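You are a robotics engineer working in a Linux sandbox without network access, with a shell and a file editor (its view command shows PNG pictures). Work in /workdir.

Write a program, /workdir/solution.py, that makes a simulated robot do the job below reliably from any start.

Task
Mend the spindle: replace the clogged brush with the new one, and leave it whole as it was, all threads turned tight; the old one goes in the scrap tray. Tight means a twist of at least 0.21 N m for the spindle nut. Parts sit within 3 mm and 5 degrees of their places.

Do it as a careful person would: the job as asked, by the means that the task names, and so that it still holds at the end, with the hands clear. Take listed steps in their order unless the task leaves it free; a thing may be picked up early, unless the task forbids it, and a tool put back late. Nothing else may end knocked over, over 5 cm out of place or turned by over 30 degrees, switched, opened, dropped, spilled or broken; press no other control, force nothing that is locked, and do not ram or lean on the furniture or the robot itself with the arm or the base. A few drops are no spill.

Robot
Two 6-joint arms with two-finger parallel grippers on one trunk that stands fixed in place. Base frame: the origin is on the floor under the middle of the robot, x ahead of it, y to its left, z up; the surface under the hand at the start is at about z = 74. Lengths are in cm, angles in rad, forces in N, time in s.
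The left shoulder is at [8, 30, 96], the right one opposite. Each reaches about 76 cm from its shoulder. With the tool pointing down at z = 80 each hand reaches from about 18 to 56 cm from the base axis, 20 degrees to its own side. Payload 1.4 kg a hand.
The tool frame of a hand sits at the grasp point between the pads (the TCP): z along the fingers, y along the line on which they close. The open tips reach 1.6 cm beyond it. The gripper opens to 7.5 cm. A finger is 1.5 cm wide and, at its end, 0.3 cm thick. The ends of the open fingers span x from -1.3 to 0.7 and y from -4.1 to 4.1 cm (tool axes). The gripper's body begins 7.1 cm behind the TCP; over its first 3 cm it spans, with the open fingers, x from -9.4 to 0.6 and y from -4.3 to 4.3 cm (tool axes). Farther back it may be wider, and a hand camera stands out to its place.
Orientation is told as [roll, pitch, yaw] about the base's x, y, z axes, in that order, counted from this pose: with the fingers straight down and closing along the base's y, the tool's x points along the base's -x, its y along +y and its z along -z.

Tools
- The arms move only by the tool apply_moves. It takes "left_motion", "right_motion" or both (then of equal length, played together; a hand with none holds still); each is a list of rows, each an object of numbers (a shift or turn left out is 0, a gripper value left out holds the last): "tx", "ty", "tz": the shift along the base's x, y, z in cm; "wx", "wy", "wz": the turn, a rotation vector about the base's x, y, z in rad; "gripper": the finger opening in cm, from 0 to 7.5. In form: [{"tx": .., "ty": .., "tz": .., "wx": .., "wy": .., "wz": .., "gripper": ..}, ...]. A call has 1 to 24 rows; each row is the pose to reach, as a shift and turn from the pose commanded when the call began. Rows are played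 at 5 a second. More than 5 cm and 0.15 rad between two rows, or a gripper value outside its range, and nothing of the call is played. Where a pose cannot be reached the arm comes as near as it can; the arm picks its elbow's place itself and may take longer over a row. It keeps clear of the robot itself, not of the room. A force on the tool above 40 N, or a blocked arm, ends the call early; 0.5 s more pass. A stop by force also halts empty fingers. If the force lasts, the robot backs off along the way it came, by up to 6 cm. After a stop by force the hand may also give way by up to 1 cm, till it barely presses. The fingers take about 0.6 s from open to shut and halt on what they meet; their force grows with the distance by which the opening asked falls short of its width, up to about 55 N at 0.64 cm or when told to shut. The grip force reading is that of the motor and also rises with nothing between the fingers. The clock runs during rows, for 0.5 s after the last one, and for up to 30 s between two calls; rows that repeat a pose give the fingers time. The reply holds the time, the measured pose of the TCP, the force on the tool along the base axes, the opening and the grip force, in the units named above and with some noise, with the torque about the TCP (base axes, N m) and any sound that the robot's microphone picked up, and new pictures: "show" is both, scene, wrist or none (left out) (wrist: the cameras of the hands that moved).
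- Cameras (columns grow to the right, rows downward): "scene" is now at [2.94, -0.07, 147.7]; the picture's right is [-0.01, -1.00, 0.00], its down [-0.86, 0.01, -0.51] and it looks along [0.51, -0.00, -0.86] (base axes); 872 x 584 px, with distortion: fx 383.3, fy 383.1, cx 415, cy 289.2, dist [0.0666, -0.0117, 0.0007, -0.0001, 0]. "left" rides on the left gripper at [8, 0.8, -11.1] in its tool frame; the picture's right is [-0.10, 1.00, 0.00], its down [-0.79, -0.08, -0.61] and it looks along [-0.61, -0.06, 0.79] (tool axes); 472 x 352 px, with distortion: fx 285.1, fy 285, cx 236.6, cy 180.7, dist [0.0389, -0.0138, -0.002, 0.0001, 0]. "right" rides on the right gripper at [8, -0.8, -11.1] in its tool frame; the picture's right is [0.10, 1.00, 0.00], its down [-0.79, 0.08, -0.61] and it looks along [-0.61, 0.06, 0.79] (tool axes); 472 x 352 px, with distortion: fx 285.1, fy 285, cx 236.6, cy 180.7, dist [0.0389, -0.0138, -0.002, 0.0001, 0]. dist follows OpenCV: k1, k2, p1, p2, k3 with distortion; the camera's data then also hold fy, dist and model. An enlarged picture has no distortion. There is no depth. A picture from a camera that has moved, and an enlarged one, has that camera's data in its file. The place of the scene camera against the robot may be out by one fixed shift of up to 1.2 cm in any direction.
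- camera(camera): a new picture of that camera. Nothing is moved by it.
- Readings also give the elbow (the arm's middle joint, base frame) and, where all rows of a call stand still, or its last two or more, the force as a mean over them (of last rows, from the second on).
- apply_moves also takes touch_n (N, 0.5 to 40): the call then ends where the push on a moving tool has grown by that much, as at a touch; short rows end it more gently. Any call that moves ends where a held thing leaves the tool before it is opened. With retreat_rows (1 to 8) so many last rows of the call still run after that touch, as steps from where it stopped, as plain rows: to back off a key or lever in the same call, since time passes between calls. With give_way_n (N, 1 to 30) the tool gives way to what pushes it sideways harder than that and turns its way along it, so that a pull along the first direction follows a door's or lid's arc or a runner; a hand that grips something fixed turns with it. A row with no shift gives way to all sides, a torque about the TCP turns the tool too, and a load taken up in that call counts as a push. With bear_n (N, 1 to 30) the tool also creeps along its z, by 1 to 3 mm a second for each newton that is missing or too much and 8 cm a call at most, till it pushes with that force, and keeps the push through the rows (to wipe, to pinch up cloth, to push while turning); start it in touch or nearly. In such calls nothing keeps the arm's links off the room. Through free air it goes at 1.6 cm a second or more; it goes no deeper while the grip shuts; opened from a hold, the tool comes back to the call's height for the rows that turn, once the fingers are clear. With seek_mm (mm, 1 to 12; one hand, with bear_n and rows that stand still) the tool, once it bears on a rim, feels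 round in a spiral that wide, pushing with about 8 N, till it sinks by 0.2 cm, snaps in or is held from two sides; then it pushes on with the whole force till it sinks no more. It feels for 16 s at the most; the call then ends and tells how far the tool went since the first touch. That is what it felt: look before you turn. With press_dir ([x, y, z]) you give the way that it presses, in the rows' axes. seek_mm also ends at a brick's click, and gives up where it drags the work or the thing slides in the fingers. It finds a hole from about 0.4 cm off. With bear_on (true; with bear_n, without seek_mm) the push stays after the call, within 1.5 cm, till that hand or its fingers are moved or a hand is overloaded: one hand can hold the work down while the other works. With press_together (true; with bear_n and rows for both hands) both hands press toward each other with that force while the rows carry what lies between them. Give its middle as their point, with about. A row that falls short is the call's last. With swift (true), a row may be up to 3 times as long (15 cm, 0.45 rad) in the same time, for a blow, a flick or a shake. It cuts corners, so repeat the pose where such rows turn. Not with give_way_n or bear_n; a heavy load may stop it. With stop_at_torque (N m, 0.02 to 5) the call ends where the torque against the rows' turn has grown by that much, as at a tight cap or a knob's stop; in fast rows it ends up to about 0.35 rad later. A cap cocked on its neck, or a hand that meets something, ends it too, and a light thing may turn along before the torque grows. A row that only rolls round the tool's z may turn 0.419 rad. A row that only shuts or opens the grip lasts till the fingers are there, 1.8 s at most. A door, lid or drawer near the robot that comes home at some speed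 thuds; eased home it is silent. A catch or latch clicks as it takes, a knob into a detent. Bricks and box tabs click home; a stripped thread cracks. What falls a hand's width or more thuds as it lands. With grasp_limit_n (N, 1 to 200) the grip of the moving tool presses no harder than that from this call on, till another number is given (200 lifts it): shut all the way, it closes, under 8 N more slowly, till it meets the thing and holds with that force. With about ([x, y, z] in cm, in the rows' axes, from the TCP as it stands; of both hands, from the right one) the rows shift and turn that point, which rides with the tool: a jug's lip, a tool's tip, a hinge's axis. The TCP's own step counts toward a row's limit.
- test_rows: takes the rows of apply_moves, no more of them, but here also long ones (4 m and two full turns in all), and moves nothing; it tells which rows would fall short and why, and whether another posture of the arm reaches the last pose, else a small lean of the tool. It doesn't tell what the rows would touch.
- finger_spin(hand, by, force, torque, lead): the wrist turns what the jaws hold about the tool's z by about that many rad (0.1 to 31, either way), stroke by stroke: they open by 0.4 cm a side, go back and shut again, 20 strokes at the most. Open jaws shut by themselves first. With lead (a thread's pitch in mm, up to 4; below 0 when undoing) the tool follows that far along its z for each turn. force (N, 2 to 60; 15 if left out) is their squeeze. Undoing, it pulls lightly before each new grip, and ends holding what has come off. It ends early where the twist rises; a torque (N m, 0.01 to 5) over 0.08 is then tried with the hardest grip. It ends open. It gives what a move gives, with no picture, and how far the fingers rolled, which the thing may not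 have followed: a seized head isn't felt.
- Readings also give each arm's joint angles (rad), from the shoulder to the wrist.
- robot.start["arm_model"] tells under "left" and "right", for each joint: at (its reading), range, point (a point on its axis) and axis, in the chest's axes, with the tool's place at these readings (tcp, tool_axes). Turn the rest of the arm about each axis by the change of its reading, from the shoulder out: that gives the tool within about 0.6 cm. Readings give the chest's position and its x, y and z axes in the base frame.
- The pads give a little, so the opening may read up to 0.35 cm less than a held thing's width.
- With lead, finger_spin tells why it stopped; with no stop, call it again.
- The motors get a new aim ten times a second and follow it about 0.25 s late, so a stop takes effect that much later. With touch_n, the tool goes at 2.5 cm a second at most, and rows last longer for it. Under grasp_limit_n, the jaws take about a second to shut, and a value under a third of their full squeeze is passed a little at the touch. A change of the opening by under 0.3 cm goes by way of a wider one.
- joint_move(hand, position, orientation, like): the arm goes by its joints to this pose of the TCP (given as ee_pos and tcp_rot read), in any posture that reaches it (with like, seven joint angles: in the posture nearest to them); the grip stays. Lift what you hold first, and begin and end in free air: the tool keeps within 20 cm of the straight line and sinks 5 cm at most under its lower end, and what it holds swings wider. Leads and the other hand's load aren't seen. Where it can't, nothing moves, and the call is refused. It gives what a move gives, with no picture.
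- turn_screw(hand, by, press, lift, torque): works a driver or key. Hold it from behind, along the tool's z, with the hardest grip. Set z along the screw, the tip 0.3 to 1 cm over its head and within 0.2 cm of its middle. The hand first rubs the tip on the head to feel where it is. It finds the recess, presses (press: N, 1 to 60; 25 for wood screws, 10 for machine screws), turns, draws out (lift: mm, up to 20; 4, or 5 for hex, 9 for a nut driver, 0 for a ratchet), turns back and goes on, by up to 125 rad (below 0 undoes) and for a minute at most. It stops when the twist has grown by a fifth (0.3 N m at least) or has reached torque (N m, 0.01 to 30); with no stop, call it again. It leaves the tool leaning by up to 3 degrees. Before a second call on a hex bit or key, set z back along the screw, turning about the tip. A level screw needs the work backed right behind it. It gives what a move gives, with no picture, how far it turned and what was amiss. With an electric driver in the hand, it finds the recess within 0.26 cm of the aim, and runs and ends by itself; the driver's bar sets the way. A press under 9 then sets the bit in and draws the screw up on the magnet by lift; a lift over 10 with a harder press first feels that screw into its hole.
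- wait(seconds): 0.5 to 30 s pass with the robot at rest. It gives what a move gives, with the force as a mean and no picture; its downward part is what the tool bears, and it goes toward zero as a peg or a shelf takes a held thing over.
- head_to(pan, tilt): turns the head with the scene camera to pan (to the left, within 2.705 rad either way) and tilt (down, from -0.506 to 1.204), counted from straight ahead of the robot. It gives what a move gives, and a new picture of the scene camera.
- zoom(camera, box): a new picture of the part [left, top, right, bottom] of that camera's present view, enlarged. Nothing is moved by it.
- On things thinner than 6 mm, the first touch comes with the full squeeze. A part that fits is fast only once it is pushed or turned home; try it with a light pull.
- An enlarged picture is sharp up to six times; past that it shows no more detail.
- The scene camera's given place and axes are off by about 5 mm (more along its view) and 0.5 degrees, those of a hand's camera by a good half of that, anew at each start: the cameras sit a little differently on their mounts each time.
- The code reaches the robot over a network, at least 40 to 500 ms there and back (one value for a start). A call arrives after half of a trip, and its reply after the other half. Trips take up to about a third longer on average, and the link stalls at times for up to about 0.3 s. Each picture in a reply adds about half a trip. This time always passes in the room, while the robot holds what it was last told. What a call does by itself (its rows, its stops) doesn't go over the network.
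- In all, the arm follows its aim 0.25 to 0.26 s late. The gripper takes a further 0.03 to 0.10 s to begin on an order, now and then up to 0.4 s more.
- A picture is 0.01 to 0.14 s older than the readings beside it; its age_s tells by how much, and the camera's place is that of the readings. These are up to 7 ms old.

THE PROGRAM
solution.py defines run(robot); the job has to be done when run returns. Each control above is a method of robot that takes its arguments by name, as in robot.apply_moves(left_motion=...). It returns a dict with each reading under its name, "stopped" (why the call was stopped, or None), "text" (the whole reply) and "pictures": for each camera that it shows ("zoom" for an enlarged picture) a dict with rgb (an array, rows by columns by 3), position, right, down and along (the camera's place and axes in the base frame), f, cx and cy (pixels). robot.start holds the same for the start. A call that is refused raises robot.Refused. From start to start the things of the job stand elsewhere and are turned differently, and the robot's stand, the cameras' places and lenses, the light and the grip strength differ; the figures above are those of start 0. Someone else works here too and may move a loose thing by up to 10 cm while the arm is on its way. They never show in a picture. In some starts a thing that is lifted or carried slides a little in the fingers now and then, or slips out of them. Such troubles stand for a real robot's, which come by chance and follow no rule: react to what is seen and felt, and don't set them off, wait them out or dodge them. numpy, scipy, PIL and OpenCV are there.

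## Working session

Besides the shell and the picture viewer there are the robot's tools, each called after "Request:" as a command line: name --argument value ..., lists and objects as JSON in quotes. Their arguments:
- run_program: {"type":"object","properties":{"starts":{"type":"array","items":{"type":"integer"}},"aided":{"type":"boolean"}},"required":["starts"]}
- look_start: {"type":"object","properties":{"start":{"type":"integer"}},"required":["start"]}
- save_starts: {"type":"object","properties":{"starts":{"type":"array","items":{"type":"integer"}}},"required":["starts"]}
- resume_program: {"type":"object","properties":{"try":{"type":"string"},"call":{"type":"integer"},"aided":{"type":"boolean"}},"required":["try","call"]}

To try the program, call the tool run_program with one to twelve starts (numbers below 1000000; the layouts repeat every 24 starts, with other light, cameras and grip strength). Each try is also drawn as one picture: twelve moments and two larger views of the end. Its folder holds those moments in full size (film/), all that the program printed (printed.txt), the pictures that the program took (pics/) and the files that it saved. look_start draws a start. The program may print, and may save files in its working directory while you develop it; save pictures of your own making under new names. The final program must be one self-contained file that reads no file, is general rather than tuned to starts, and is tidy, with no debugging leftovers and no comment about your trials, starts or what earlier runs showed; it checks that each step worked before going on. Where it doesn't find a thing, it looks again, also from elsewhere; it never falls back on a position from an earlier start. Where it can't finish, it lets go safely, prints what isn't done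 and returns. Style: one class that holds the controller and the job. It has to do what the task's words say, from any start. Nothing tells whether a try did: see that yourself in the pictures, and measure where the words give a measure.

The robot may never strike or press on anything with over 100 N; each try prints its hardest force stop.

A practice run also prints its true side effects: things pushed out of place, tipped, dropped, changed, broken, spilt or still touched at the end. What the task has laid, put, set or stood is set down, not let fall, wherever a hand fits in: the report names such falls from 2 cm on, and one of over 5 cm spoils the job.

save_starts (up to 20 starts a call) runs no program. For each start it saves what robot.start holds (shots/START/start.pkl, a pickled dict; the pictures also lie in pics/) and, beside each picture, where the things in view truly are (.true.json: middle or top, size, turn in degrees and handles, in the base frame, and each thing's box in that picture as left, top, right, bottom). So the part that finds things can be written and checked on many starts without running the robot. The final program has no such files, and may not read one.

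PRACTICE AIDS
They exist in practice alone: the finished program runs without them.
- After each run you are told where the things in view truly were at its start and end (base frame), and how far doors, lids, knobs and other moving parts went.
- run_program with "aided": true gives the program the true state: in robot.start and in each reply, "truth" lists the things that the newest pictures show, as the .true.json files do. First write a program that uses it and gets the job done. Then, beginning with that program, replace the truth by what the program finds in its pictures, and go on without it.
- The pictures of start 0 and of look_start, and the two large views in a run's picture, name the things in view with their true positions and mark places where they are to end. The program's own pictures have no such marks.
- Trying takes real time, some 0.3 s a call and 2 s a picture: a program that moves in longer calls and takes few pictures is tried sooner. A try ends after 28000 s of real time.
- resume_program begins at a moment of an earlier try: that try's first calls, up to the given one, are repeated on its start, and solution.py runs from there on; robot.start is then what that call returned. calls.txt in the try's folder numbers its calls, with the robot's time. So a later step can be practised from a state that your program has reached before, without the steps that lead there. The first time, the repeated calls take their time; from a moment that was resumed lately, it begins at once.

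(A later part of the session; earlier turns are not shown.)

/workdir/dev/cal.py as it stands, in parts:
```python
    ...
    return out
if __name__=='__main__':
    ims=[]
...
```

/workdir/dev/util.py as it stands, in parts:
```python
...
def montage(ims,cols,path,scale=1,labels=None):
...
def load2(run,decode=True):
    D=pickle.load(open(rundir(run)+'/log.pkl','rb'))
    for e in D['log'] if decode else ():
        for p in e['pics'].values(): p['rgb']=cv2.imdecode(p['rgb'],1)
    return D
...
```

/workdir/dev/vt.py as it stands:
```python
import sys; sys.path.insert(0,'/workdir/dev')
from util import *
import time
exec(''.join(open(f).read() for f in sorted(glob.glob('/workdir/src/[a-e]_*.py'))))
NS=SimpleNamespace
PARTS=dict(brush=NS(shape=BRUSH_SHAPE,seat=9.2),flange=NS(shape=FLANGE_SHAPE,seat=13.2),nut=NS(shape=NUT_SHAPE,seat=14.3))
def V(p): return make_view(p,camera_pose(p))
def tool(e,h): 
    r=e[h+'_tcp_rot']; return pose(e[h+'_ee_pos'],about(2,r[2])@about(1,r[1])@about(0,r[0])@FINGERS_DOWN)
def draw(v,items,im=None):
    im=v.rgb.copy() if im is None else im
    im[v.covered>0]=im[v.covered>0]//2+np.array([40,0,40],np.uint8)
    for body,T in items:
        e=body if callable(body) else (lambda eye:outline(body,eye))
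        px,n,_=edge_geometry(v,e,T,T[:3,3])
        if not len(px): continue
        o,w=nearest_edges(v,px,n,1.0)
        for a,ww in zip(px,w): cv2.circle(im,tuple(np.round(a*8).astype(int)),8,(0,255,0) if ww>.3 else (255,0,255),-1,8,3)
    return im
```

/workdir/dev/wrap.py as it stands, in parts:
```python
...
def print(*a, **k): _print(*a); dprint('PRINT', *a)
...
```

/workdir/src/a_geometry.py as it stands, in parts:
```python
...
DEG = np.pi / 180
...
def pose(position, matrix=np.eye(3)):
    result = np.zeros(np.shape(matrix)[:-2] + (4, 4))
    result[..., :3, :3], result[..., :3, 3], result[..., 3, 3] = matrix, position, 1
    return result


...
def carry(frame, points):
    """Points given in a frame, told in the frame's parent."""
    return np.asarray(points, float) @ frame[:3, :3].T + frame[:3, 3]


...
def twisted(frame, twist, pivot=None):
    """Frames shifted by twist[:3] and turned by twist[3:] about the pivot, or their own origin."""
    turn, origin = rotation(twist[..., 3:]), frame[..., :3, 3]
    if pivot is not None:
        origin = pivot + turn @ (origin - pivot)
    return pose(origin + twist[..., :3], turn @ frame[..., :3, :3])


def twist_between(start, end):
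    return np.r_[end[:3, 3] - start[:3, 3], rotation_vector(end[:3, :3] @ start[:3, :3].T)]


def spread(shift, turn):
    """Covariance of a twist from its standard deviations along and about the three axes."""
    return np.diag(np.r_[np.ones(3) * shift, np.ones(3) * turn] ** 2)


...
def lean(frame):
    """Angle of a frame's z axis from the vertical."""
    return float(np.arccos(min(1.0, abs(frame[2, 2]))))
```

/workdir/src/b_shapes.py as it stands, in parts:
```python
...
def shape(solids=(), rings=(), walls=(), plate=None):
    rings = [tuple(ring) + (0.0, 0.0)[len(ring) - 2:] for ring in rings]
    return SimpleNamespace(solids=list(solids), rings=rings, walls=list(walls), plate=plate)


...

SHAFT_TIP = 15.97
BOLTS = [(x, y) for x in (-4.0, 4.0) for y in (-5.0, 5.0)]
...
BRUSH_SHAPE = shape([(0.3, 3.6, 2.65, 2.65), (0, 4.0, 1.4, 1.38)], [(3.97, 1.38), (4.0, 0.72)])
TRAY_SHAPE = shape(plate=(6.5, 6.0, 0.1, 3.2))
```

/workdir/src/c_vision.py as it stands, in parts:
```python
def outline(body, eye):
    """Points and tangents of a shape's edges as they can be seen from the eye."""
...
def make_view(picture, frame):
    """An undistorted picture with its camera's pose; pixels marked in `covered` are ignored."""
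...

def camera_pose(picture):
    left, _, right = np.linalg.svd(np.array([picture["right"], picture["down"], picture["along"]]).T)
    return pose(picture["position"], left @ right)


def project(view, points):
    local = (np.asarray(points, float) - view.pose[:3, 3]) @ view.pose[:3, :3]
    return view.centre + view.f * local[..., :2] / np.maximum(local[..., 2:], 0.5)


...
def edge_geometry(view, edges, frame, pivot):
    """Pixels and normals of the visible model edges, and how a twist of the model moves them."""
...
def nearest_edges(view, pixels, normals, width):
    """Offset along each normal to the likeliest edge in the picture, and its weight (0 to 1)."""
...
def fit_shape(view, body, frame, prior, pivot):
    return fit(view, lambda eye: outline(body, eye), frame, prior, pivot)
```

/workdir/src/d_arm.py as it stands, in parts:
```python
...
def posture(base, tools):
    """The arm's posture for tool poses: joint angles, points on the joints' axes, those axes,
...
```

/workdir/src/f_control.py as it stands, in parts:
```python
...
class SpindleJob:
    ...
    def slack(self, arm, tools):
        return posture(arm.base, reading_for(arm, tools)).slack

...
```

View /workdir/view/a.png

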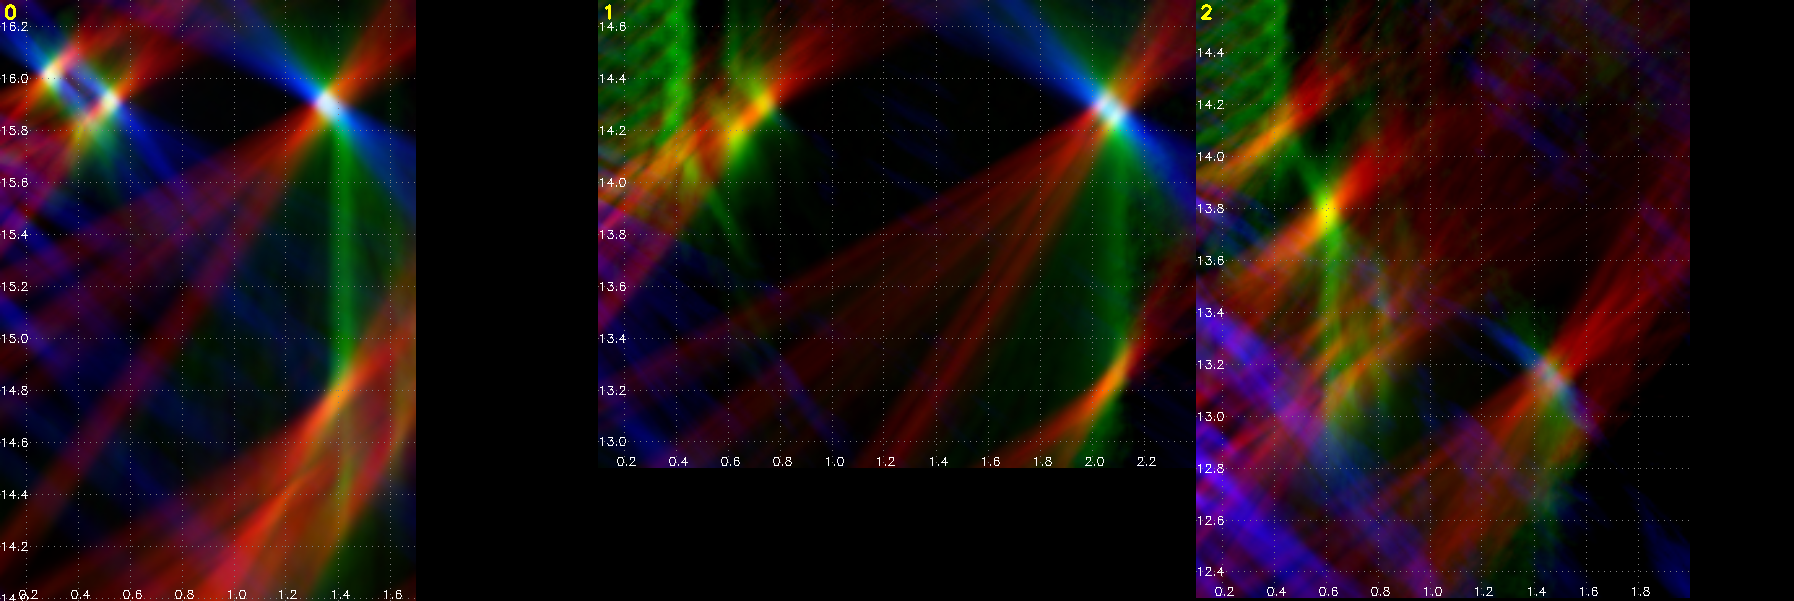

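```bash
cd /workdir && python - <<'E'
s=open('src/b_shapes.py').read()
a=s.index('SHAFT_TIP = '); b=s.index('TRAY_SHAPE')
s=s[:a]+'''SHAFT_TIP = 16.0
BOLTS = [(x, y) for x in (-4.0, 4.0) for y in (-5.0, 5.0)]
SPINDLE = shape(
    solids=[(0, 6.16, 4.0, 4.0), (6.16, 6.76, 4.0, 3.6), (6.76, 7.3, 3.6, 1.4), (7.3, 8.4, 1.4, 1.4),
            (8.4, 9.2, 2.0, 2.0), (9.2, 13.8, 0.6, 0.6), (13.8, SHAFT_TIP, 0.4, 0.38)],
    rings=[(6.16, 4.0), (8.39, 1.995), (9.16, 1.995), (13.79, 0.6), (SHAFT_TIP, 0.28)]
    + [(1.53, r, x, y) for x, y in BOLTS for r in (0.59, 0.22)],
    walls=[(1.5, 6.1, 4.0), (9.4, 13.7, 0.6), (14.3, 15.7, 0.38)],
    plate=(5.11, 6.19, 0.2, 1.04))
NUT_SHAPE = shape([(0, 0.45, 1.15, 1.15), (0.45, 1.6, 1.39, 1.35)], [(1.6, 1.34), (1.6, 0.53), (0.47, 1.39)],
                  [(0.6, 1.45, 1.41)])
FLANGE_SHAPE = shape([(0, 1.1, 2.1, 2.08)], [(1.06, 2.085), (1.1, 0.74), (0.05, 2.09)], [(0.2, 0.9, 2.1)])
BRUSH_SHAPE = shape([(0.3, 3.6, 2.65, 2.65), (0, 4.0, 1.5, 1.48)], [(3.97, 1.475), (4.0, 0.74)])
'''+s[b:]
open('src/b_shapes.py','w').write(s)
E
cat > dev/fric.py <<'E'
from vt import *
D=load2(sys.argv[1],False); h=sys.argv[2]; lo,hi=int(sys.argv[3]),int(sys.argv[4])
S=D['start']; pts=np.array(S['arm_model'][h]['point'])+S['chest position']; base=np.r_[pts[0,:2],pts[1,2]]
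cmd=tool(S,h); pq=None
for e in D['log']:
    rows=e['kw'].get(h+'_motion')
    if not rows: continue
    r=rows[-1]; cmd=twisted(cmd,np.array([r[k] for k in 'tx ty tz wx wy wz'.split()]))
    M=tool(e,h); note=''
    if e['stopped'] or 'short' in e['text']: cmd=M; note='REBASE'
    q=posture(base,cmd).angles; m=posture(base,M).angles
    if pq is not None and lo<=e['n']<=hi: print(e['n'],len(rows),'dcmd',((q-pq)*1000).round().astype(int),'dmeas',((m-pm)*1000).round().astype(int),'lag',((m-q)*1000).round().astype(int),(M-cmd)[:3,3].round(2),note)
    pq,pm=q,m
E
python dev/fric.py 12:0 right 99 119; python dev/fric.py 12:0 right 142 152;  python dev/fric.py 12:3 right 195 236
```

```text
99 21 dcmd [ 199 -253  984 -750    2    0] dmeas [ 197 -272  972 -738   -2   -1] lag [-4 -1 -6  7  1  2] [ 0.16 -0.04  0.14] 
101 9 dcmd [  3 102  18 -99   0  -3] dmeas [   3  100   23 -105    0   -1] lag [-5 -3 -1  1  1  4] [ 0.16 -0.06  0.12] 
102 6 dcmd [  0  28   1 -26   0  -2] dmeas [  2  12   3 -17   0  -2] lag [ -3 -19   1  10   1   5] [ 0.16 -0.01  0.6 ] 
103 2 dcmd [0 0 0 0 0 0] dmeas [-1 -1 -2  8  1  1] lag [ -4 -20  -1  18   2   6] [ 0.1  -0.09  0.67] 
104 4 dcmd [  0 -85 -26 110   0   0] dmeas [  0 -60 -12  79   0   0] lag [ -5   4  13 -13   2   6] [-0.1  -0.29 -0.39] 
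105 14 dcmd [-200  214 -983  761    1    0] dmeas [-194  200 -984  766   -1   -3] lag [  1 -10  12  -9   0   4] [-0.05  0.03  0.13] 
107 9 dcmd [  -7    3  156 -148    1    2] dmeas [  -8   12  132 -131    0   -1] lag [  0  -2 -13   9   0   0] [0.09 0.07 0.39] 
108 4 dcmd [  1  -7  28 -23   1   3] dmeas [  0  -1  34 -28  -1   1] lag [-1  4 -7  4 -2 -1] [ 0.08 -0.04 -0.02] 
109 4 dcmd [ 1 -6 -6  5  2  2] dmeas [ 1 -3  2 -5  0  3] lag [-1  8  1 -6 -4  0] [ 0.11 -0.05 -0.34] 
110 3 dcmd [ 0 -3 -7 10  1 -1] dmeas [ 1 -4 -1  7  0  1] lag [-1  7  7 -9 -5  2] [ 0.03 -0.11 -0.47] 
111 3 dcmd [0 0 0 0 0 0] dmeas [  0  -1 -17  15   4   0] lag [ -1   6 -10   7   0   2] [ 0.08 -0.02  0.01] 
112 8 dcmd [   0   -1 -153  154    0    0] dmeas [   0    1 -148  148    0   -2] lag [-1  8 -5  1  0  1] [ 0.09 -0.01 -0.19] 
114 22 dcmd [-134 -368 1188 -806    0   -5] dmeas [-136 -378 1195 -811    2   -2] lag [-3 -3  2 -3  1  3] [ 0.08 -0.05  0.05] 
116 7 dcmd [  1  81  18 -92   0  -1] dmeas [  1  85  14 -85   0   1] lag [-2  1 -2  3  1  5] [-0.01 -0.08 -0.  ] 
117 6 dcmd [ -1  26  11 -44   0  -2] dmeas [  1  18   2 -21  -2  -1] lag [ -1  -7 -11  26  -1   6] [ 0.   -0.08  0.37] 
118 2 dcmd [0 0 0 0 0 0] dmeas [-2 -1  1  0  2  0] lag [ -3  -8 -10  26   1   5] [-0.02 -0.1   0.39] 
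119 4 dcmd [  0 -87 -26 114   0   0] dmeas [  2 -67 -15  80  -2   0] lag [ 0 13  2 -8 -1  5] [-0.07 -0.09 -0.39] 
142 13 dcmd [ 669  771 -274 -526    4   22] dmeas [ 663  778 -291 -513    5   16] lag [  0   5 -11   8  -2  -7] [0.13 0.01 0.05] 
144 10 dcmd [   0   60   91 -154    0    8] dmeas [  -1   48  101 -164    0   14] lag [-1 -7  0 -2 -2 -2] [ 0.19 -0.03  0.25] 
145 3 dcmd [ 1 15 -9  6  0 -5] dmeas [ 0 21 -7  6  0  1] lag [-1 -1  1 -2 -2  4] [ 0.03 -0.1  -0.  ] 
146 3 dcmd [ 0 -6 -1  0  0 -6] dmeas [  1   0 -11   8  -1  -8] lag [-1  6 -8  6 -3  2] [ 0.09 -0.06 -0.04] 
147 3 dcmd [0 0 0 0 0 0] dmeas [ 0  0  0 -1  0  0] lag [ 0  6 -9  5 -3  2] [ 0.14 -0.04 -0.02] 
148 9 dcmd [   0 -104  -66  170    0    0] dmeas [  0 -92 -60 167   0  -2] lag [ 0 18 -4  1 -3  0] [-0.13 -0.09 -0.55] 
150 22 dcmd [ 368  211 -825  613   11   11] dmeas [ 366  207 -822  613   12    9] lag [-2 13  0  1 -2 -2] [ 0.02 -0.13 -0.58] 
195 21 dcmd [-243  153 -784  606  -76 -328] dmeas [-256   71 -725  623  -68 -307] lag [   8  -78  189 -104    5    2] [-2.08 -0.88 -2.1 ] 
198 5 dcmd [ -9  -3  45 -36   5   8] dmeas [-12  -1  47 -43   1   3] lag [   5  -76  192 -111    0   -4] [-2.05 -1.   -2.25] 
199 3 dcmd [  2   3 -10   8   5   6] dmeas [ 1  2 -2  2  2  3] lag [   5  -77  200 -117   -2   -8] [-2.06 -1.07 -2.41] 
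200 3 dcmd [ 1  1 -8  6  3  4] dmeas [ 0  2 -9  8  6  5] lag [   4  -76  199 -116    1   -7] [-2.07 -1.06 -2.42] 
201 8 dcmd [  0   2  48 -51   0   0] dmeas [  0   1  13 -17   1   0] lag [  4 -77 164 -82   2  -7] [-2.04 -1.01 -1.48] 
203 5 dcmd [  0  -3 -31  35  -4  -1] dmeas [-1 -1 -1  2  0  1] lag [   3  -75  194 -116    6   -5] [-2.01 -0.97 -2.3 ] 
206 3 dcmd [ 5 -7  1 -7 -6 -4] dmeas [ 4  0 -2  1 -5 -2] lag [   2  -68  191 -107    7   -3] [-2.09 -1.08 -2.52] 
207 3 dcmd [ 1 -7  3 -9 -1 -2] dmeas [ 1  0 -2 -3 -5  0] lag [   1  -61  185 -102    3   -1] [-2.04 -1.15 -2.68] 
208 3 dcmd [ 0 -7  5 -5  4 -2] dmeas [  0 -10   8 -10   2  -1] lag [   1  -64  189 -107    1    1] [-1.98 -1.18 -2.66] 
209 8 dcmd [  0   3  48 -51   0   0] dmeas [  1  -4  16 -18   0  -1] lag [  2 -71 156 -75   1   0] [-1.99 -1.14 -1.58] 
211 5 dcmd [ -1   7 -39  44   2   0] dmeas [ 0  4 -6  9  1 -1] lag [   2  -74  189 -109    0   -1] [-1.98 -1.15 -2.29] 
214 3 dcmd [ -2 -11   5   5   2   1] dmeas [ 0 -1  0  4  0  1] lag [   3  -64  184 -110   -2    0] [-1.85 -1.06 -2.51] 
215 3 dcmd [ -1 -10   5   1   2   0] dmeas [-2 -9 10  1  4  0] lag [   3  -63  189 -110    0    0] [-1.96 -1.12 -2.69] 
216 3 dcmd [ 1 -1 -6  1 -2  0] dmeas [ 2 -3 -4  4 -2  0] lag [   4  -66  190 -107   -1    0] [-2.05 -1.12 -2.64] 
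217 3 dcmd [-1  2  0 -3  0  0] dmeas [-3  1  0 -3  2 -1] lag [   2  -67  191 -107    1   -1] [-2.05 -1.17 -2.61] 
218 8 dcmd [  0   3  48 -51   0   0] dmeas [  2  -3  17 -23  -3  -2] lag [  4 -73 160 -80  -2  -3] [-2.   -1.08 -1.61] 
220 5 dcmd [ -1   4 -38  43   1   3] dmeas [-2  1 -3 10  3  2] lag [   3  -76  194 -113    0   -4] [-2.06 -1.13 -2.36] 
223 3 dcmd [ -6   5 -16  10   4   5] dmeas [ -4   7 -17  10   3   4] lag [   5  -74  193 -112   -1   -6] [-2.07 -1.02 -2.39] 
224 3 dcmd [-3 -3  3 -1  1  2] dmeas [-3  1  0 -1  1  3] lag [   5  -70  190 -112   -1   -5] [-2.01 -1.   -2.44] 
225 8 dcmd [  0   3  47 -51   0   0] dmeas [  0  -7  21 -24   1   0] lag [  5 -81 163 -85   0  -4] [-1.99 -0.98 -1.37] 
227 5 dcmd [  0   3 -37  44  -1  -1] dmeas [ -1   9 -13  14   0   1] lag [   4  -75  187 -115    2   -3] [-1.88 -0.95 -2.13] 
230 3 dcmd [  4   3 -14  11  -5  -3] dmeas [ 3  2 -4  5 -5 -1] lag [   3  -76  197 -121    1   -1] [-1.94 -1.03 -2.38] 
231 3 dcmd [ 1  0 -9  6  1 -2] dmeas [  0   1 -10  13   2   0] lag [   3  -75  196 -114    2    0] [-2.06 -1.11 -2.43] 
232 3 dcmd [ 0 -2  2 -8 -1 -1] dmeas [-2  2 -5  0  0  0] lag [   0  -71  189 -106    3    1] [-2.02 -1.18 -2.4 ] 
233 8 dcmd [  0   3  48 -51   0   0] dmeas [  1  -2  18 -29   0  -1] lag [  2 -76 159 -84   3   0] [-1.87 -1.03 -1.43] 
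235 5 dcmd [  1  -3 -30  41  -1   0] dmeas [ 2 -2  0  2  1  2] lag [   3  -75  189 -122    4    2] [-1.76 -0.9  -2.16] 
```

```bash
cd /workdir && cut -c1-230 runs/012_start3/dev.txt | grep -v "swing\|shut_hand\|^ *fit" | sed -n '/bring \[.new brush/,$p' | grep "held\|^#\|height" | sed 's/ t [0-9.]* tip.* F / F /' | cut -c1-170 | head -60
```

```text
#120 t=286.4 bring ['new brush', 'spindle']
#120 t=286.4 take ['right', 'new brush', '.']
  #125 glide ['.'] ->  held [  6.89 -10.7    5.2 ] lean [1.08 0.22] true [46.9, -21.4, 80.5] 1 F [-0.5, 0.2, -1.5] T [0.0, 0.0, -0.01] w 5.32 27.1
  #126 inspect_grip [] ->  held [  6.45 -10.82   5.07] lean [1.18 0.  ] true [46.9, -21.4, 80.5] 1 F [-0.5, 0.2, -1.5] T [0.0, 0.0, -0.01] w 5.32 27.1
#126 t=301.8 slide_on ['right']
  #127 glide ['.', '.', '.'] ->  held [ 0.25 -0.14 17.15] lean [-0.   0.1] true [40.2, -10.6, 92.4] 0 F [0.9, 0.4, -0.6] T [-0.01, 0.0, -0.01] w 5.32 27.0
  #128 inspect_grip [] ->  held [ 0.23 -0.18 17.16] lean [0.18 0.48] true [40.2, -10.6, 92.4] 0 F [0.9, 0.4, -0.6] T [-0.01, 0.0, -0.01] w 5.32 27.0
  #130 glide ['.'] ->  held [ 0.15 -0.11 16.64] lean [-0.64 -0.19] true [40.1, -10.5, 92.0] 1 F [-4.4, -1.9, -0.8] T [-0.04, -0.07, -0.02] w 5.32 27.4
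  #131 glide ['.'] ->  held [ 0.07  0.03 16.63] lean [-0.64 -0.18] true [40.1, -10.5, 92.0] 1 F [-1.6, -0.1, 0.6] T [-0.07, -0.02, 0.03] w 5.32 27.5
  #132 glide ['.'] ->  held [ 0.07  0.03 16.59] lean [-0.45  0.06] true [40.1, -10.4, 92.0] 1 F [-0.6, -0.8, 1.5] T [-0.04, 0.02, 0.01] w 5.32 28.0
  #133 glide ['.'] ->  held [ 0.08  0.01 16.59] lean [-0.15  0.11] true [40.1, -10.4, 92.0] 1 F [-1.3, -1.6, 1.9] T [-0.05, 0.01, 0.0] w 5.32 27.9
  #134 glide ['.'] ->  held [ 0.11 -0.01 16.59] lean [-0.3   0.03] true [40.1, -10.4, 92.0] 1 F [-0.1, 0.3, 5.6] T [-0.14, 0.09, 0.04] w 5.32 27.4
  #135 glide ['.'] ->  held [ 0.1  -0.01 16.58] lean [-0.41 -0.13] true [40.1, -10.4, 92.0] 1 F [1.1, 0.8, 5.9] T [-0.19, 0.04, 0.0] w 5.32 27.2
  #136 nudge ['.'] ->  held [ 0.16  0.13 16.42] lean [-0.75 -0.44] true [40.2, -10.4, 92.0] 1 F [1.2, -0.1, 12.3] T [-0.22, 0.22, -0.03] w 5.32 26.9
  #137 inspect_grip [] ->  held [ 0.07  0.06 16.42] lean [0.83 0.79] true [40.2, -10.4, 92.0] 1 F [1.2, -0.1, 12.3] T [-0.22, 0.22, -0.03] w 5.32 26.9
  #138 glide ['.'] ->  held [ 0.06  0.05 16.42] lean [0.92 0.63] true [40.2, -10.4, 92.0] 1 F [-2.1, -0.8, 7.0] T [-0.12, 0.07, -0.02] w 5.32 26.5
  #139 inspect_grip [] ->  held [ 0.06  0.05 16.42] lean [0.91 0.67] true [40.2, -10.4, 92.0] 1 F [-2.1, -0.8, 7.0] T [-0.12, 0.07, -0.02] w 5.32 26.5
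  #141 glide ['.'] ->  held [ 0.04  0.12 16.48] lean [0.02 0.22] true [40.2, -10.4, 92.0] 0 F [-1.7, -1.1, 8.1] T [-0.14, 0.08, 0.02] w 5.32 27.3
  #142 nudge ['.'] ->  held [ 0.17  0.17 16.35] lean [-0.62 -0.28] true [40.2, -10.3, 92.0] 2 F [-0.2, -0.3, 13.7] T [-0.24, 0.21, -0.02] w 5.32 26.8
  #143 inspect_grip [] ->  held [ 0.05  0.08 16.35] lean [1.44 1.2 ] true [40.2, -10.3, 92.0] 2 F [-0.2, -0.3, 13.7] T [-0.24, 0.21, -0.02] w 5.32 26.8
  #144 glide ['.'] ->  held [ 0.04  0.14 16.35] lean [1.69 1.33] true [40.2, -10.3, 92.0] 2 F [-2.3, -1.6, 10.2] T [-0.21, 0.12, -0.02] w 5.32 26.8
  #145 inspect_grip [] ->  held [ 0.01  0.12 16.37] lean [1.89 1.46] true [40.2, -10.3, 92.0] 2 F [-2.3, -1.6, 10.2] T [-0.21, 0.12, -0.02] w 5.32 26.8
  #147 glide ['.'] ->  held [ 0.06  0.08 16.43] lean [-0.44  0.05] true [40.2, -10.4, 92.0] 1 F [-0.4, 0.1, 11.0] T [-0.18, 0.21, -0.05] w 5.32 26.8
  #148 glide ['.'] ->  held [ 0.1   0.08 16.41] lean [-0.46 -0.15] true [40.2, -10.3, 92.0] 0 F [0.0, -0.4, 11.9] T [-0.23, 0.17, -0.03] w 5.32 26.9
  #149 glide ['.'] ->  held [ 0.07  0.09 16.4 ] lean [-0.61 -0.23] true [40.2, -10.3, 92.0] 0 F [-0.9, -0.7, 10.3] T [-0.17, 0.14, -0.06] w 5.32 26.3
  #150 glide ['.'] ->  held [ 0.05  0.12 16.4 ] lean [-0.39 -0.39] true [40.2, -10.3, 92.0] 0 F [-2.3, -1.8, 10.5] T [-0.15, 0.12, -0.07] w 5.32 27.3
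  #151 glide ['.'] ->  held [ 0.03  0.14 16.4 ] lean [-0.19 -0.4 ] true [40.2, -10.3, 92.0] 0 F [-1.9, -1.6, 11.0] T [-0.11, 0.11, -0.04] w 5.32 26.9
  #152 glide ['.'] ->  held [ 0.03  0.15 16.41] lean [-0.19 -0.4 ] true [40.2, -10.3, 92.0] 0 F [0.5, 0.1, 11.0] T [-0.16, 0.15, -0.05] w 5.32 26.6
  #153 nudge ['.'] ->  held [ 0.4   0.36 16.14] lean [-1.26 -0.94] true [40.4, -10.2, 91.9] 7 F [0.6, 1.0, 16.1] T [-0.24, 0.22, -0.04] w 5.29 26.4
  #154 inspect_grip [] ->  held [ 0.28  0.35 16.03] lean [6.75 3.27] true [40.4, -10.2, 91.9] 7 F [0.6, 1.0, 16.1] T [-0.24, 0.22, -0.04] w 5.29 26.4
  #155 glide ['.'] ->  held [ 0.24  0.36 16.07] lean [7.07 3.39] true [40.4, -10.2, 91.9] 7 F [-0.6, -1.5, 10.8] T [-0.09, 0.09, 0.0] w 5.29 26.3
  #156 inspect_grip [] ->  held [ 0.33  0.47 15.98] lean [7.2  3.04] true [40.4, -10.2, 91.9] 7 F [-0.6, -1.5, 10.8] T [-0.09, 0.09, 0.0] w 5.29 26.3
  #158 glide ['.'] ->  held [ 0.47  0.34 16.2 ] lean [-0.54 -0.74] true [40.2, -10.3, 92.0] 1 F [1.0, 0.5, 9.3] T [-0.08, 0.05, -0.07] w 5.29 25.8
  #159 glide ['.'] ->  held [ 0.34  0.16 16.2 ] lean [-0.32 -0.54] true [40.1, -10.4, 92.0] 1 F [1.7, 1.3, 7.9] T [-0.01, -0.03, -0.02] w 5.29 25.8
  #160 glide ['.'] ->  held [-0.06 -0.   16.22] lean [0.1 0. ] true [39.8, -10.6, 92.0] 1 F [1.4, 0.7, 8.1] T [0.02, -0.07, 0.02] w 5.29 25.9
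  #161 glide ['.'] ->  held [-0.07 -0.18 16.22] lean [0.26 0.07] true [39.7, -10.6, 92.0] 0 F [2.5, 1.3, 6.9] T [0.01, -0.05, -0.02] w 5.29 25.6
  #162 glide ['.'] ->  held [-0.7  -0.6  15.79] lean [1.94 1.19] true [39.1, -11.0, 91.5] 1 F [2.0, 1.4, 3.3] T [0.04, -0.06, -0.05] w 5.29 25.6
  #163 glide ['.'] ->  held [-0.65 -0.58 15.38] lean [1.59 1.21] true [39.1, -11.1, 91.0] 1 F [3.2, 1.6, -0.4] T [0.04, -0.1, 0.0] w 5.29 25.8
  #164 nudge ['.'] ->  held [-0.61 -0.55 14.44] lean [1.33 1.07] true [39.1, -11.1, 90.1] 1 F [1.8, 1.5, 1.6] T [0.01, -0.07, 0.01] w 5.29 26.0
  #165 inspect_grip [] ->  held [-0.56 -0.5  14.42] lean [0.83 0.63] true [39.1, -11.1, 90.1] 1 F [1.8, 1.5, 1.6] T [0.01, -0.07, 0.01] w 5.29 26.0
  #166 glide ['.'] ->  held [-0.36 -0.3   9.53] lean [0.89 0.7 ] true [39.3, -11.0, 85.2] 1 F [2.0, 0.0, 8.7] T [0.01, 0.0, 0.04] w 5.29 25.9
#166 t=370.2 leave_on_shaft ['right']
  #169 height_over_seat ['new brush'] -> 0.09193898258956622 F [0.1, 0.1, -1.2] T [0.02, 0.02, 0.02] w 7.48 0.1
#169 t=374.8 bring ['clamp flange', 'spindle']
#169 t=374.8 take ['right', 'clamp flange', '.']
  #175 glide ['.'] ->  held [ -2.23 -15.17   2.6 ] lean [0.57 0.08] true [37.5, -26.1, 77.2] 1 F [0.2, 0.2, -1.2] T [0.0, -0.02, 0.0] w 4.15 26.2
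  #176 inspect_grip [] ->  held [ -2.21 -15.29   2.48] lean [ 0.06 -0.03] true [37.5, -26.1, 77.2] 1 F [0.2, 0.2, -1.2] T [0.0, -0.02, 0.0] w 4.15 26.2
#176 t=390.3 slide_on ['right']
  #177 glide ['.', '.', '.'] ->  held [ 0.33 -0.06 17.43] lean [-0.72 -0.21] true [39.5, -11.1, 92.1] 0 F [-0.2, -0.3, 0.1] T [0.0, 0.01, -0.03] w 4.15 26.7
  #178 inspect_grip [] ->  held [ 0.34 -0.05 17.41] lean [-0.88 -0.06] true [39.5, -11.1, 92.1] 0 F [-0.2, -0.3, 0.1] T [0.0, 0.01, -0.03] w 4.15 26.7
  #180 glide ['.'] ->  held [ 0.06 -0.08 16.27] lean [-0.2   0.11] true [39.2, -11.1, 91.0] 1 F [0.5, 0.0, -0.6] T [0.0, -0.01, -0.02] w 4.15 25.9
  #181 glide ['.'] ->  held [-0.05 -0.07 16.14] lean [0.3  0.29] true [39.1, -11.1, 90.8] 1 F [-0.9, -1.4, -1.0] T [-0.02, -0.03, 0.02] w 4.15 26.1
  #182 glide ['.'] ->  held [-0.02  0.02 16.32] lean [0.31 0.03] true [39.2, -11.0, 91.0] 1 F [-1.2, -0.4, -1.0] T [-0.04, -0.05, 0.01] w 4.15 26.7
  #183 nudge ['.'] ->  held [ 0.03  0.03 15.39] lean [ 0.16 -0.05] true [39.2, -11.0, 90.1] 1 F [-0.1, 1.0, 0.1] T [-0.01, 0.0, 0.0] w 4.15 26.6
  #184 inspect_grip [] ->  held [ 0.01  0.01 15.41] lean [ 0.35 -0.12] true [39.2, -11.0, 90.1] 1 F [-0.1, 1.0, 0.1] T [-0.01, 0.0, 0.0] w 4.15 26.6
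  #185 glide ['.'] ->  held [ 0.04  0.02 13.05] lean [-0.4  -0.09] true [39.3, -11.0, 87.8] 0 F [1.0, -0.3, 3.2] T [0.02, 0.08, 0.0] w 4.15 25.6
#185 t=409.9 leave_on_shaft ['right']
  #188 height_over_seat ['clamp flange'] -> -0.07798637570639826 F [2.8, 1.7, -0.6] T [-0.04, 0.03, 0.03] w 6.71 0.1
#188 t=413.8 bring ['spindle nut', 'spindle']
#188 t=413.8 take ['right', 'spindle nut', '.']
```

```bash
cd /workdir && cat > dev/fric2.py <<'E'
from vt import *
for run in sys.argv[1:]:
  D=load2(run,False); S=D['start']
  for h in ('left','right'):
    pts=np.array(S['arm_model'][h]['point'])+S['chest position']; base=np.r_[pts[0,:2],pts[1,2]]
    cmd=tool(S,h); L=[]; prev=np.zeros(6); pq=posture(base,cmd).angles
    for e in D['log']:
        rows=e['kw'].get(h+'_motion')
        if not rows: continue
        r=rows[-1]; cmd=twisted(cmd,np.array([r[k] for k in 'tx ty tz wx wy wz'.split()]))
        M=tool(e,h); lag=twist_between(cmd,M)
        if e['stopped']: cmd=M; continue
        if np.linalg.norm(lag[:3])>1.5:
            print('  jump',run,h,e['n'],lag.round(2),'slack',posture(base,cmd).slack.round(2),[l for l in e['text'].split('\n') if not l.startswith(('left_','right_','chest','head','time'))]); cmd=M; continue
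        q=posture(base,cmd).angles
        if e[h+'_grip_force']<3 and np.linalg.norm([r['tx'],r['ty'],r['tz']])>1: L.append(np.r_[lag[:3],(posture(base,M).angles-q)*1000,np.sign(q-pq)])
        pq=q
    L=np.array(L)
    if len(L)>4: print(run,h,len(L),'mean',L[:,:3].mean(0).round(2),L[:,3:9].mean(0).round(),'sd',L[:,:3].std(0).round(2),L[:,3:9].std(0).round(),'lag*sign',((L[:,3:9]-L[:,3:9].mean(0))*L[:,9:]).mean(0).round())
E
python dev/fric2.py 12:0 12:3 12:6 12:13 13:3 13:13 10:1 10:2 10:7 10:9 2>&1 | cut -c1-330
```

```text
12:0 left 8 mean [-0.01  0.03  0.04] [-0. -2.  2. -2.  2.  2.] sd [0.08 0.08 0.24] [3. 6. 4. 5. 3. 3.] lag*sign [-2. -5. -3. -4. -1. -2.]
  jump 12:0 right 159 [ 0.36 -0.4   2.25  0.   -0.03  0.  ] slack 0.29 ["right joints allow a turn about the tool's z of: [2.094, -2.094]"]
  jump 12:0 right 170 [ 1.37  0.1   1.2   0.01 -0.07 -0.01] slack 0.33 ["right joints allow a turn about the tool's z of: [2.094, -2.094]"]
  jump 12:0 right 175 [ 1.07  0.79 -1.57  0.03 -0.05  0.  ] slack -0.08 ["right joints allow a turn about the tool's z of: [2.094, -2.094]"]
  jump 12:0 right 177 [-0.44  0.   -1.57 -0.01  0.03  0.  ] slack -0.01 ["right joints allow a turn about the tool's z of: [2.094, -2.094]"]
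  jump 12:0 right 179 [-1.05 -0.35 -1.04 -0.02  0.06 -0.  ] slack 0.02 ["right joints allow a turn about the tool's z of: [2.094, 0.0]"]
  jump 12:0 right 183 [-1.29 -0.33  5.63  0.01 -0.    0.  ] slack 0.56 ["right joints allow a turn about the tool's z of: [2.094, -2.094]"]
12:0 right 27 mean [ 0.02 -0.    0.05] [-0. -0. -1. -1.  1.  3.] sd [0.09 0.1  0.18] [3. 6. 8. 6. 3. 4.] lag*sign [-2. -2. -2. -3. -1. -2.]
  jump 12:3 right 136 [ 0.38 -0.15  2.35  0.   -0.04  0.  ] slack 0.65 ["right joints allow a turn about the tool's z of: [2.094, -2.094]"]
  jump 12:3 right 151 [ 1.32  0.63  0.67  0.04 -0.06 -0.01] slack 0.64 ["right joints allow a turn about the tool's z of: [2.094, -2.094]"]
  jump 12:3 right 158 [ 1.32  1.13  0.34  0.04 -0.05  0.  ] slack 0.74 ["right joints allow a turn about the tool's z of: [2.094, -2.094]"]
  jump 12:3 right 163 [-0.9  -0.35 -2.16 -0.03  0.06 -0.  ] slack 0.72 ["right joints allow a turn about the tool's z of: [2.094, -2.094]"]
  jump 12:3 right 168 [-2.09 -1.4  -1.51 -0.02  0.02 -0.  ] slack 0.76 ["right joints allow a turn about the tool's z of: [2.094, -2.094]"]
12:3 right 24 mean [-0.01  0.05  0.19] [ 1. -8.  3. -2.  2.  1.] sd [0.12 0.15 0.28] [3. 9. 6. 5. 4. 4.] lag*sign [-2. -4. -2. -3. -2. -2.]
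12:6 left 25 mean [-0.04  0.07  0.1 ] [-0. -8.  8. -6.  2.  3.] sd [0.12 0.1  0.18] [2. 6. 9. 5. 3. 4.] lag*sign [-2. -2. -1. -2. -0. -1.]
12:13 left 30 mean [-0.1   0.01  0.06] [-1. -6.  9. -5.  1.  2.] sd [0.08 0.09 0.22] [ 2.  8. 10.  6.  3.  3.] lag*sign [-1. -2. -2. -2. -1. -1.]
12:13 right 7 mean [ 0.05 -0.1  -0.03] [-0. -2.  4. -3. -2.  1.] sd [0.14 0.13 0.19] [5. 8. 8. 6. 5. 6.] lag*sign [-4. -6. -7. -5. -2. -2.]
13:3 right 28 mean [-0.07 -0.02  0.02] [ 1. -4.  5. -3.  1.  0.] sd [0.1  0.08 0.15] [2. 6. 6. 6. 4. 4.] lag*sign [-1. -4. -4. -4. -2. -2.]
13:13 right 26 mean [-0.02  0.01  0.06] [ 1. -3.  3. -3.  1.  2.] sd [0.08 0.08 0.1 ] [2. 4. 4. 4. 4. 4.] lag*sign [-1. -1. -2. -1. -2. -2.]
10:1 right 13 mean [ 0.05 -0.04 -0.  ] [-2. -2.  5. -6.  1.  2.] sd [0.05 0.1  0.13] [2. 6. 7. 5. 3. 4.] lag*sign [-0. -5. -6. -4. -2. -1.]
Traceback (most recent call last):
  File "/workdir/dev/fric2.py", line 3, in <module>
    D=load2(run,False); S=D['start']
  File "/workdir/dev/util.py", line 39, in load2
    D=pickle.load(open(rundir(run)+'/log.pkl','rb'))
                       ~~~~~~^^^^^
  File "/workdir/dev/util.py", line 37, in rundir
    return sorted(glob.glob(f'/workdir/runs/{int(r):03d}_start'+(st or '*')))[0]
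           ~~~~~~~~~~~~~~~~~~~~~~~~~~~~~~~~~~~~~~~~~~~~~~~~~~~~~~~~~~~~~~~~~~^^^
IndexError: list index out of range
```

```bash
cd /workdir
python - <<'E'
s=open('src/b_shapes.py').read()
s=s.replace('''BRUSH_SHAPE = shape([(0.3, 3.6, 2.65, 2.65), (0, 4.0, 1.5, 1.48)], [(3.97, 1.475), (4.0, 0.74)])
''','''BRUSH_SOLIDS = [(0.3, 3.7, 2.68, 2.68), (0, 4.0, 1.5, 1.48)]
BRUSH_SHAPE = shape(BRUSH_SOLIDS, [(3.97, 1.475), (4.0, 0.74)])
BRUSH_FROM_AFAR = shape(BRUSH_SOLIDS, [(3.9, 1.5), (3.7, 2.68), (0.3, 2.68), (0.1, 1.5)], [(0.5, 3.5, 2.68)])
''')
open('src/b_shapes.py','w').write(s)
s=open('src/c_vision.py').read()
s=s.replace('''def camera_pose(picture):''','''def shrunk(view, scale):
    """The view at a smaller scale, where fine texture blurs away."""
    rgb, covered = (cv2.resize(image, None, fx=scale, fy=scale, interpolation=cv2.INTER_AREA)
                    for image in (view.rgb, 255 * view.covered))
    cx, cy = (view.centre + 0.5) * scale - 0.5
    small = make_view(dict(rgb=rgb, f=view.f * scale, cx=cx, cy=cy), view.pose)
    small.covered[covered > 0] = 1
    return small


def camera_pose(picture):''')
open('src/c_vision.py','w').write(s)
E
cat > dev/t11.py <<'E'
from vt import *
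def getview(D,k):
    f=D['fits'][k]; p=list(D['log'][f['pic']]['pics'].values())[0]; v=make_view(p,f['pose'])
    v.covered=np.unpackbits(f['covered'])[:v.covered.size].reshape(v.covered.shape).copy(); return f,v
if __name__=='__main__':
  ims=[];lab=[]
  for run,ks in (('12:0',[18,19,23,25,30,33]),('12:6',[15]),('12:13',[32])):
    D=load2(run)
    for k in ks:
        f,v=getview(D,k); dist=np.linalg.norm(f['frame'][:3,3]-v.pose[:3,3]); s=shrunk(v,min(1,float(sys.argv[1])*dist/v.f))
        pr=f['prior'].copy()
        if f['who']=='inspect_grip': ax=block_diag(f['tool'][:3,:3],f['tool'][:3,:3]); pr=ax@spread([.5,.06,.5],[1*DEG,12*DEG,1*DEG])@ax.T
        t=time.time(); r=fit_shape(s,BRUSH_FROM_AFAR,f['frame'],pr,f['pivot'])
        r2=fit_shape(v,BRUSH_SHAPE,r.pose,np.linalg.inv(np.linalg.inv(9*r.cov)+np.linalg.inv(pr)),f['pivot']+r.twist[:3])
        e=D['log'][f['pic']]; tr=[(x['centre'],x['tilt']) for x in e['truth'] if 'brush' in x['name'] and np.linalg.norm(np.array(x['centre'])-r.pose[:3,3])<5]
        print(run,k,'%.2fs'%(time.time()-t),'sup %.2f %.2f'%(r.support,r2.support),carry(r.pose,[0,0,2]).round(2),round(lean(r.pose)/DEG),carry(r2.pose,[0,0,2]).round(2),round(lean(r2.pose)/DEG),tr,s.faint)
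        big=SimpleNamespace(**vars(s)); im=cv2.resize(s.rgb,v.rgb.shape[1::-1],interpolation=cv2.INTER_CUBIC); sc=v.f/s.f
        px,n,_=edge_geometry(s,lambda e:outline(BRUSH_FROM_AFAR,e),r.pose,r.pose[:3,3]); w=nearest_edges(s,px,n,1.0)[1]
        for a,ww in zip(px,w): cv2.circle(im,tuple(np.round((a+.5)*sc-.5).astype(int)),2,(0,255,0) if ww>.3 else (255,0,255),-1)
        ims+=[im,draw(v,[(BRUSH_SHAPE,r2.pose)])]
  montage(ims,4,'view/a.png')
E
python dev/t11.py 9
```

```text
12:0 18 0.23s sup 0.65 0.71 [45.18 -6.36 85.24] 1 [45.18 -6.35 85.27] 1 [([44.3, -6.0, 85.2], 0)] 6.960272312164307
12:0 19 0.23s sup 0.61 0.71 [45.24 -6.56 92.29] 30 [45.26 -6.56 92.17] 33 [([44.1, -5.7, 92.2], 1)] 15.01962661743164
12:0 23 0.20s sup 0.75 0.74 [ 45.27 -23.46  75.88] 0 [ 45.21 -23.49  76.16] 0 [([44.6, -22.9, 76.0], 0)] 5.0
12:0 25 0.33s sup 0.59 0.30 [45.95 -6.02 92.15] 14 [45.99 -5.98 91.93] 15 [([45.1, -5.8, 92.2], 1)] 13.024267673492432
12:0 30 0.31s sup 0.66 0.55 [46.37 -5.52 91.49] 33 [46.51 -5.41 91.14] 36 [([45.8, -5.1, 91.5], 24)] 11.855213642120361
12:0 33 0.29s sup 0.53 0.27 [45.46 -6.11 92.27] 19 [45.75 -5.99 91.87] 21 [([45.1, -5.5, 90.7], 34)] 14.010509490966797
12:6 15 0.24s sup 0.65 0.58 [40.38  4.62 85.11] 1 [40.38  4.61 85.21] 0 [([39.3, 4.0, 85.2], 0)] 5.633044481277466
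12:13 32 0.19s sup 0.72 0.74 [39.29 -6.2  85.04] 1 [39.29 -6.22 85.24] 1 [([39.3, -6.0, 85.2], 0)] 8.193697929382324
```

View /workdir/view/a.png

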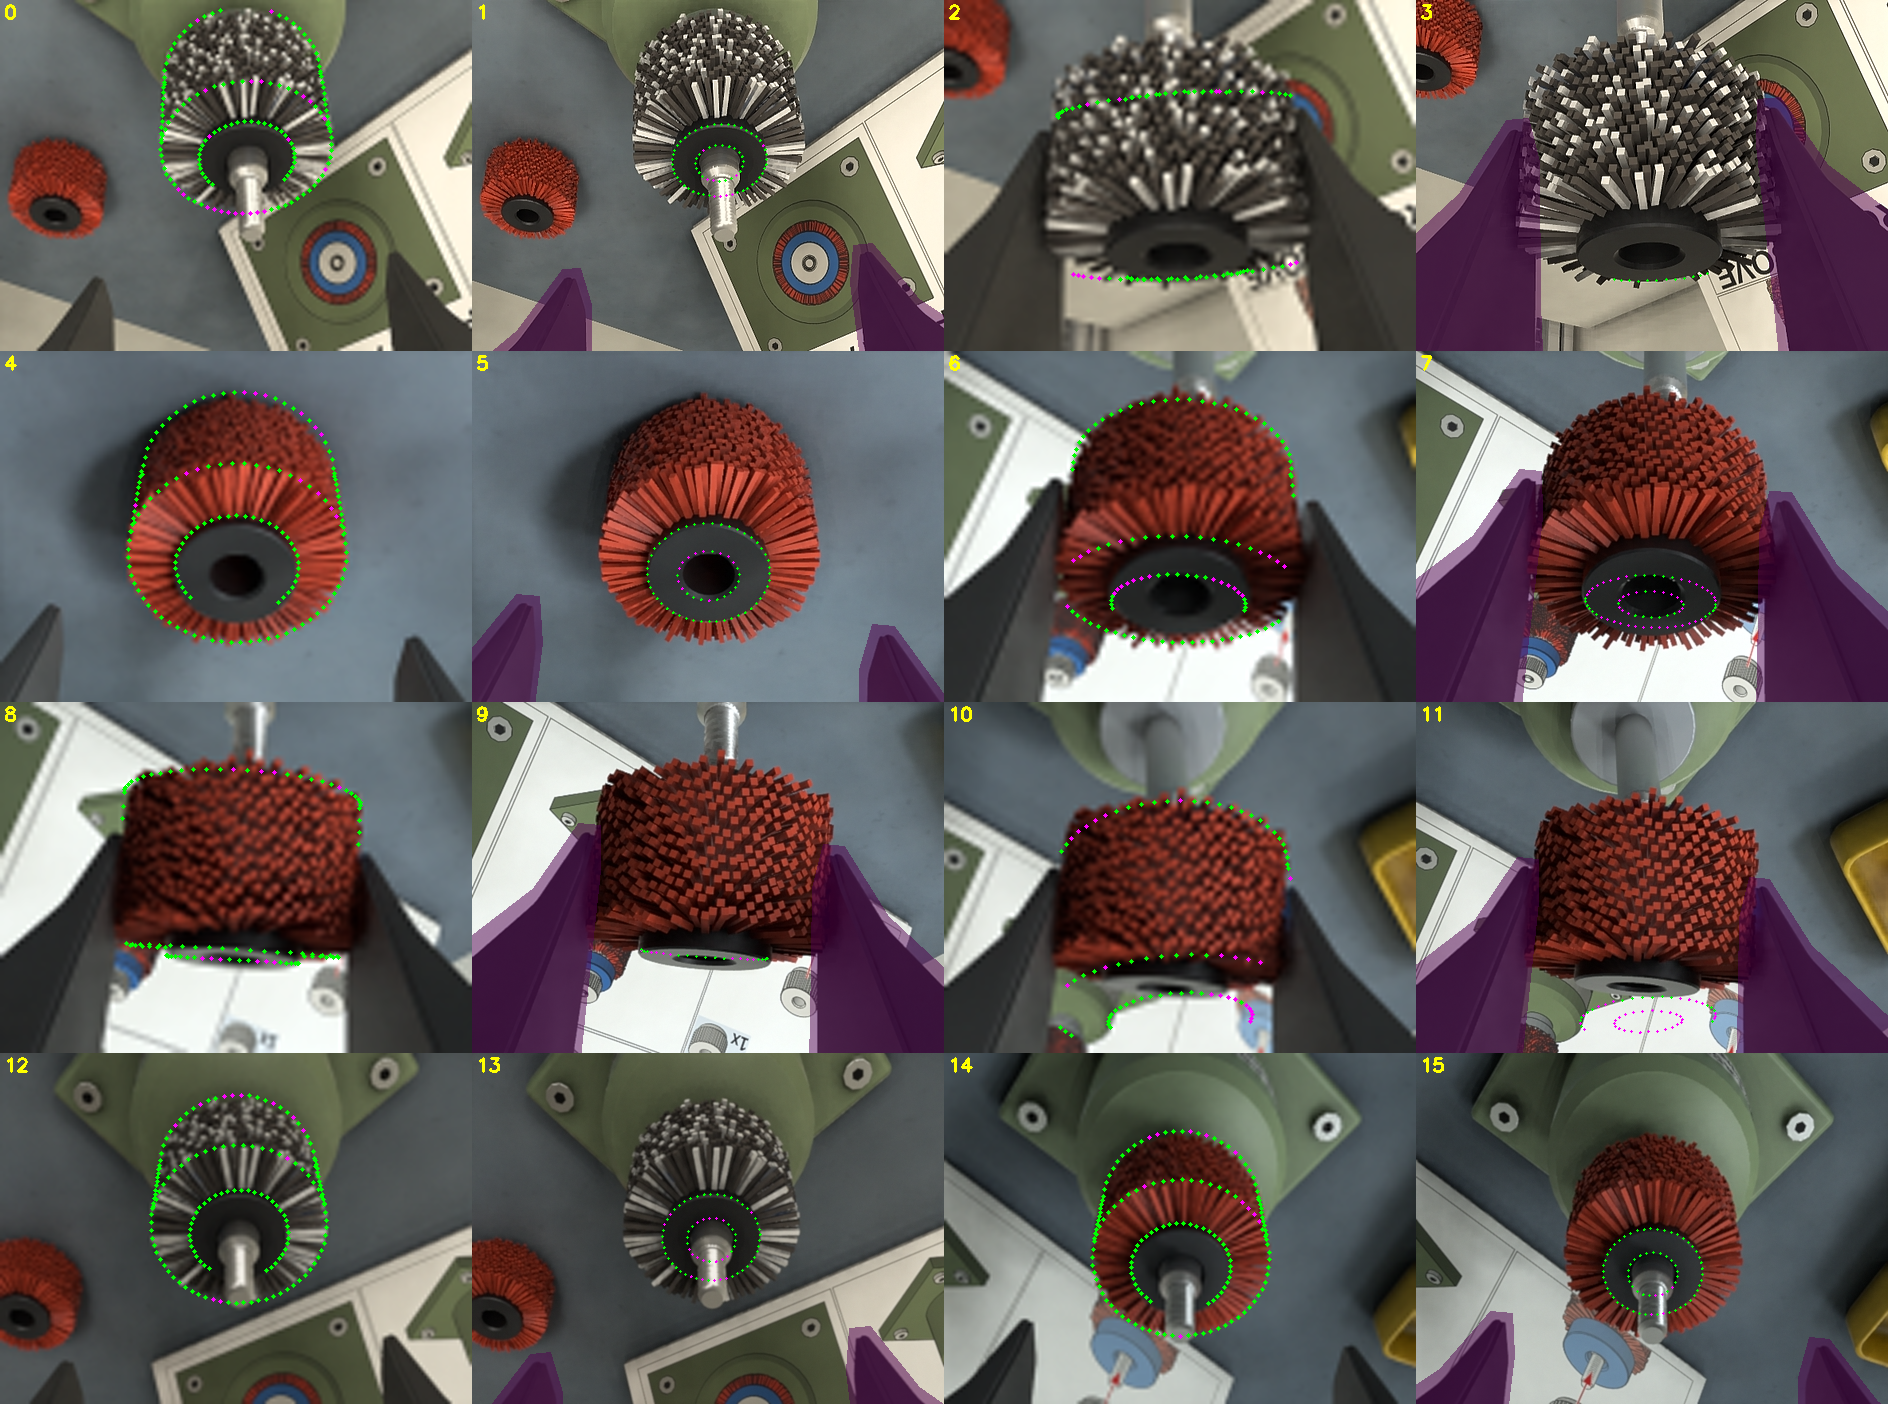

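```bash
cd /workdir && cat > dev/t12.py <<'E'
from t11 import *
ims=[]
for run,ks in (('12:0',[19,23,25]),('12:3',None),('12:13',None)):
    D=load2(run)
    if ks is None: ks=[k for k,f in enumerate(D['fits']) if f['who'] in('inspect_grip',) and f['body']['solids'][0][2]>2.5]; ks=[ks[0],ks[2],ks[3]]
    for k in ks:
        f,v=getview(D,k); c=project(v,carry(f['res']['pose'],[0,0,4])).astype(int)
        im=cv2.getRectSubPix(v.rgb,(190,130),(float(c[0]),float(c[1]))); im=(255*(im/255.)**.55).astype(np.uint8)
        ims.append(cv2.resize(im,None,fx=3,fy=3,interpolation=cv2.INTER_CUBIC))
montage(ims,3,'view/a.png')
E
python dev/t12.py
```

```text
(no output)
```

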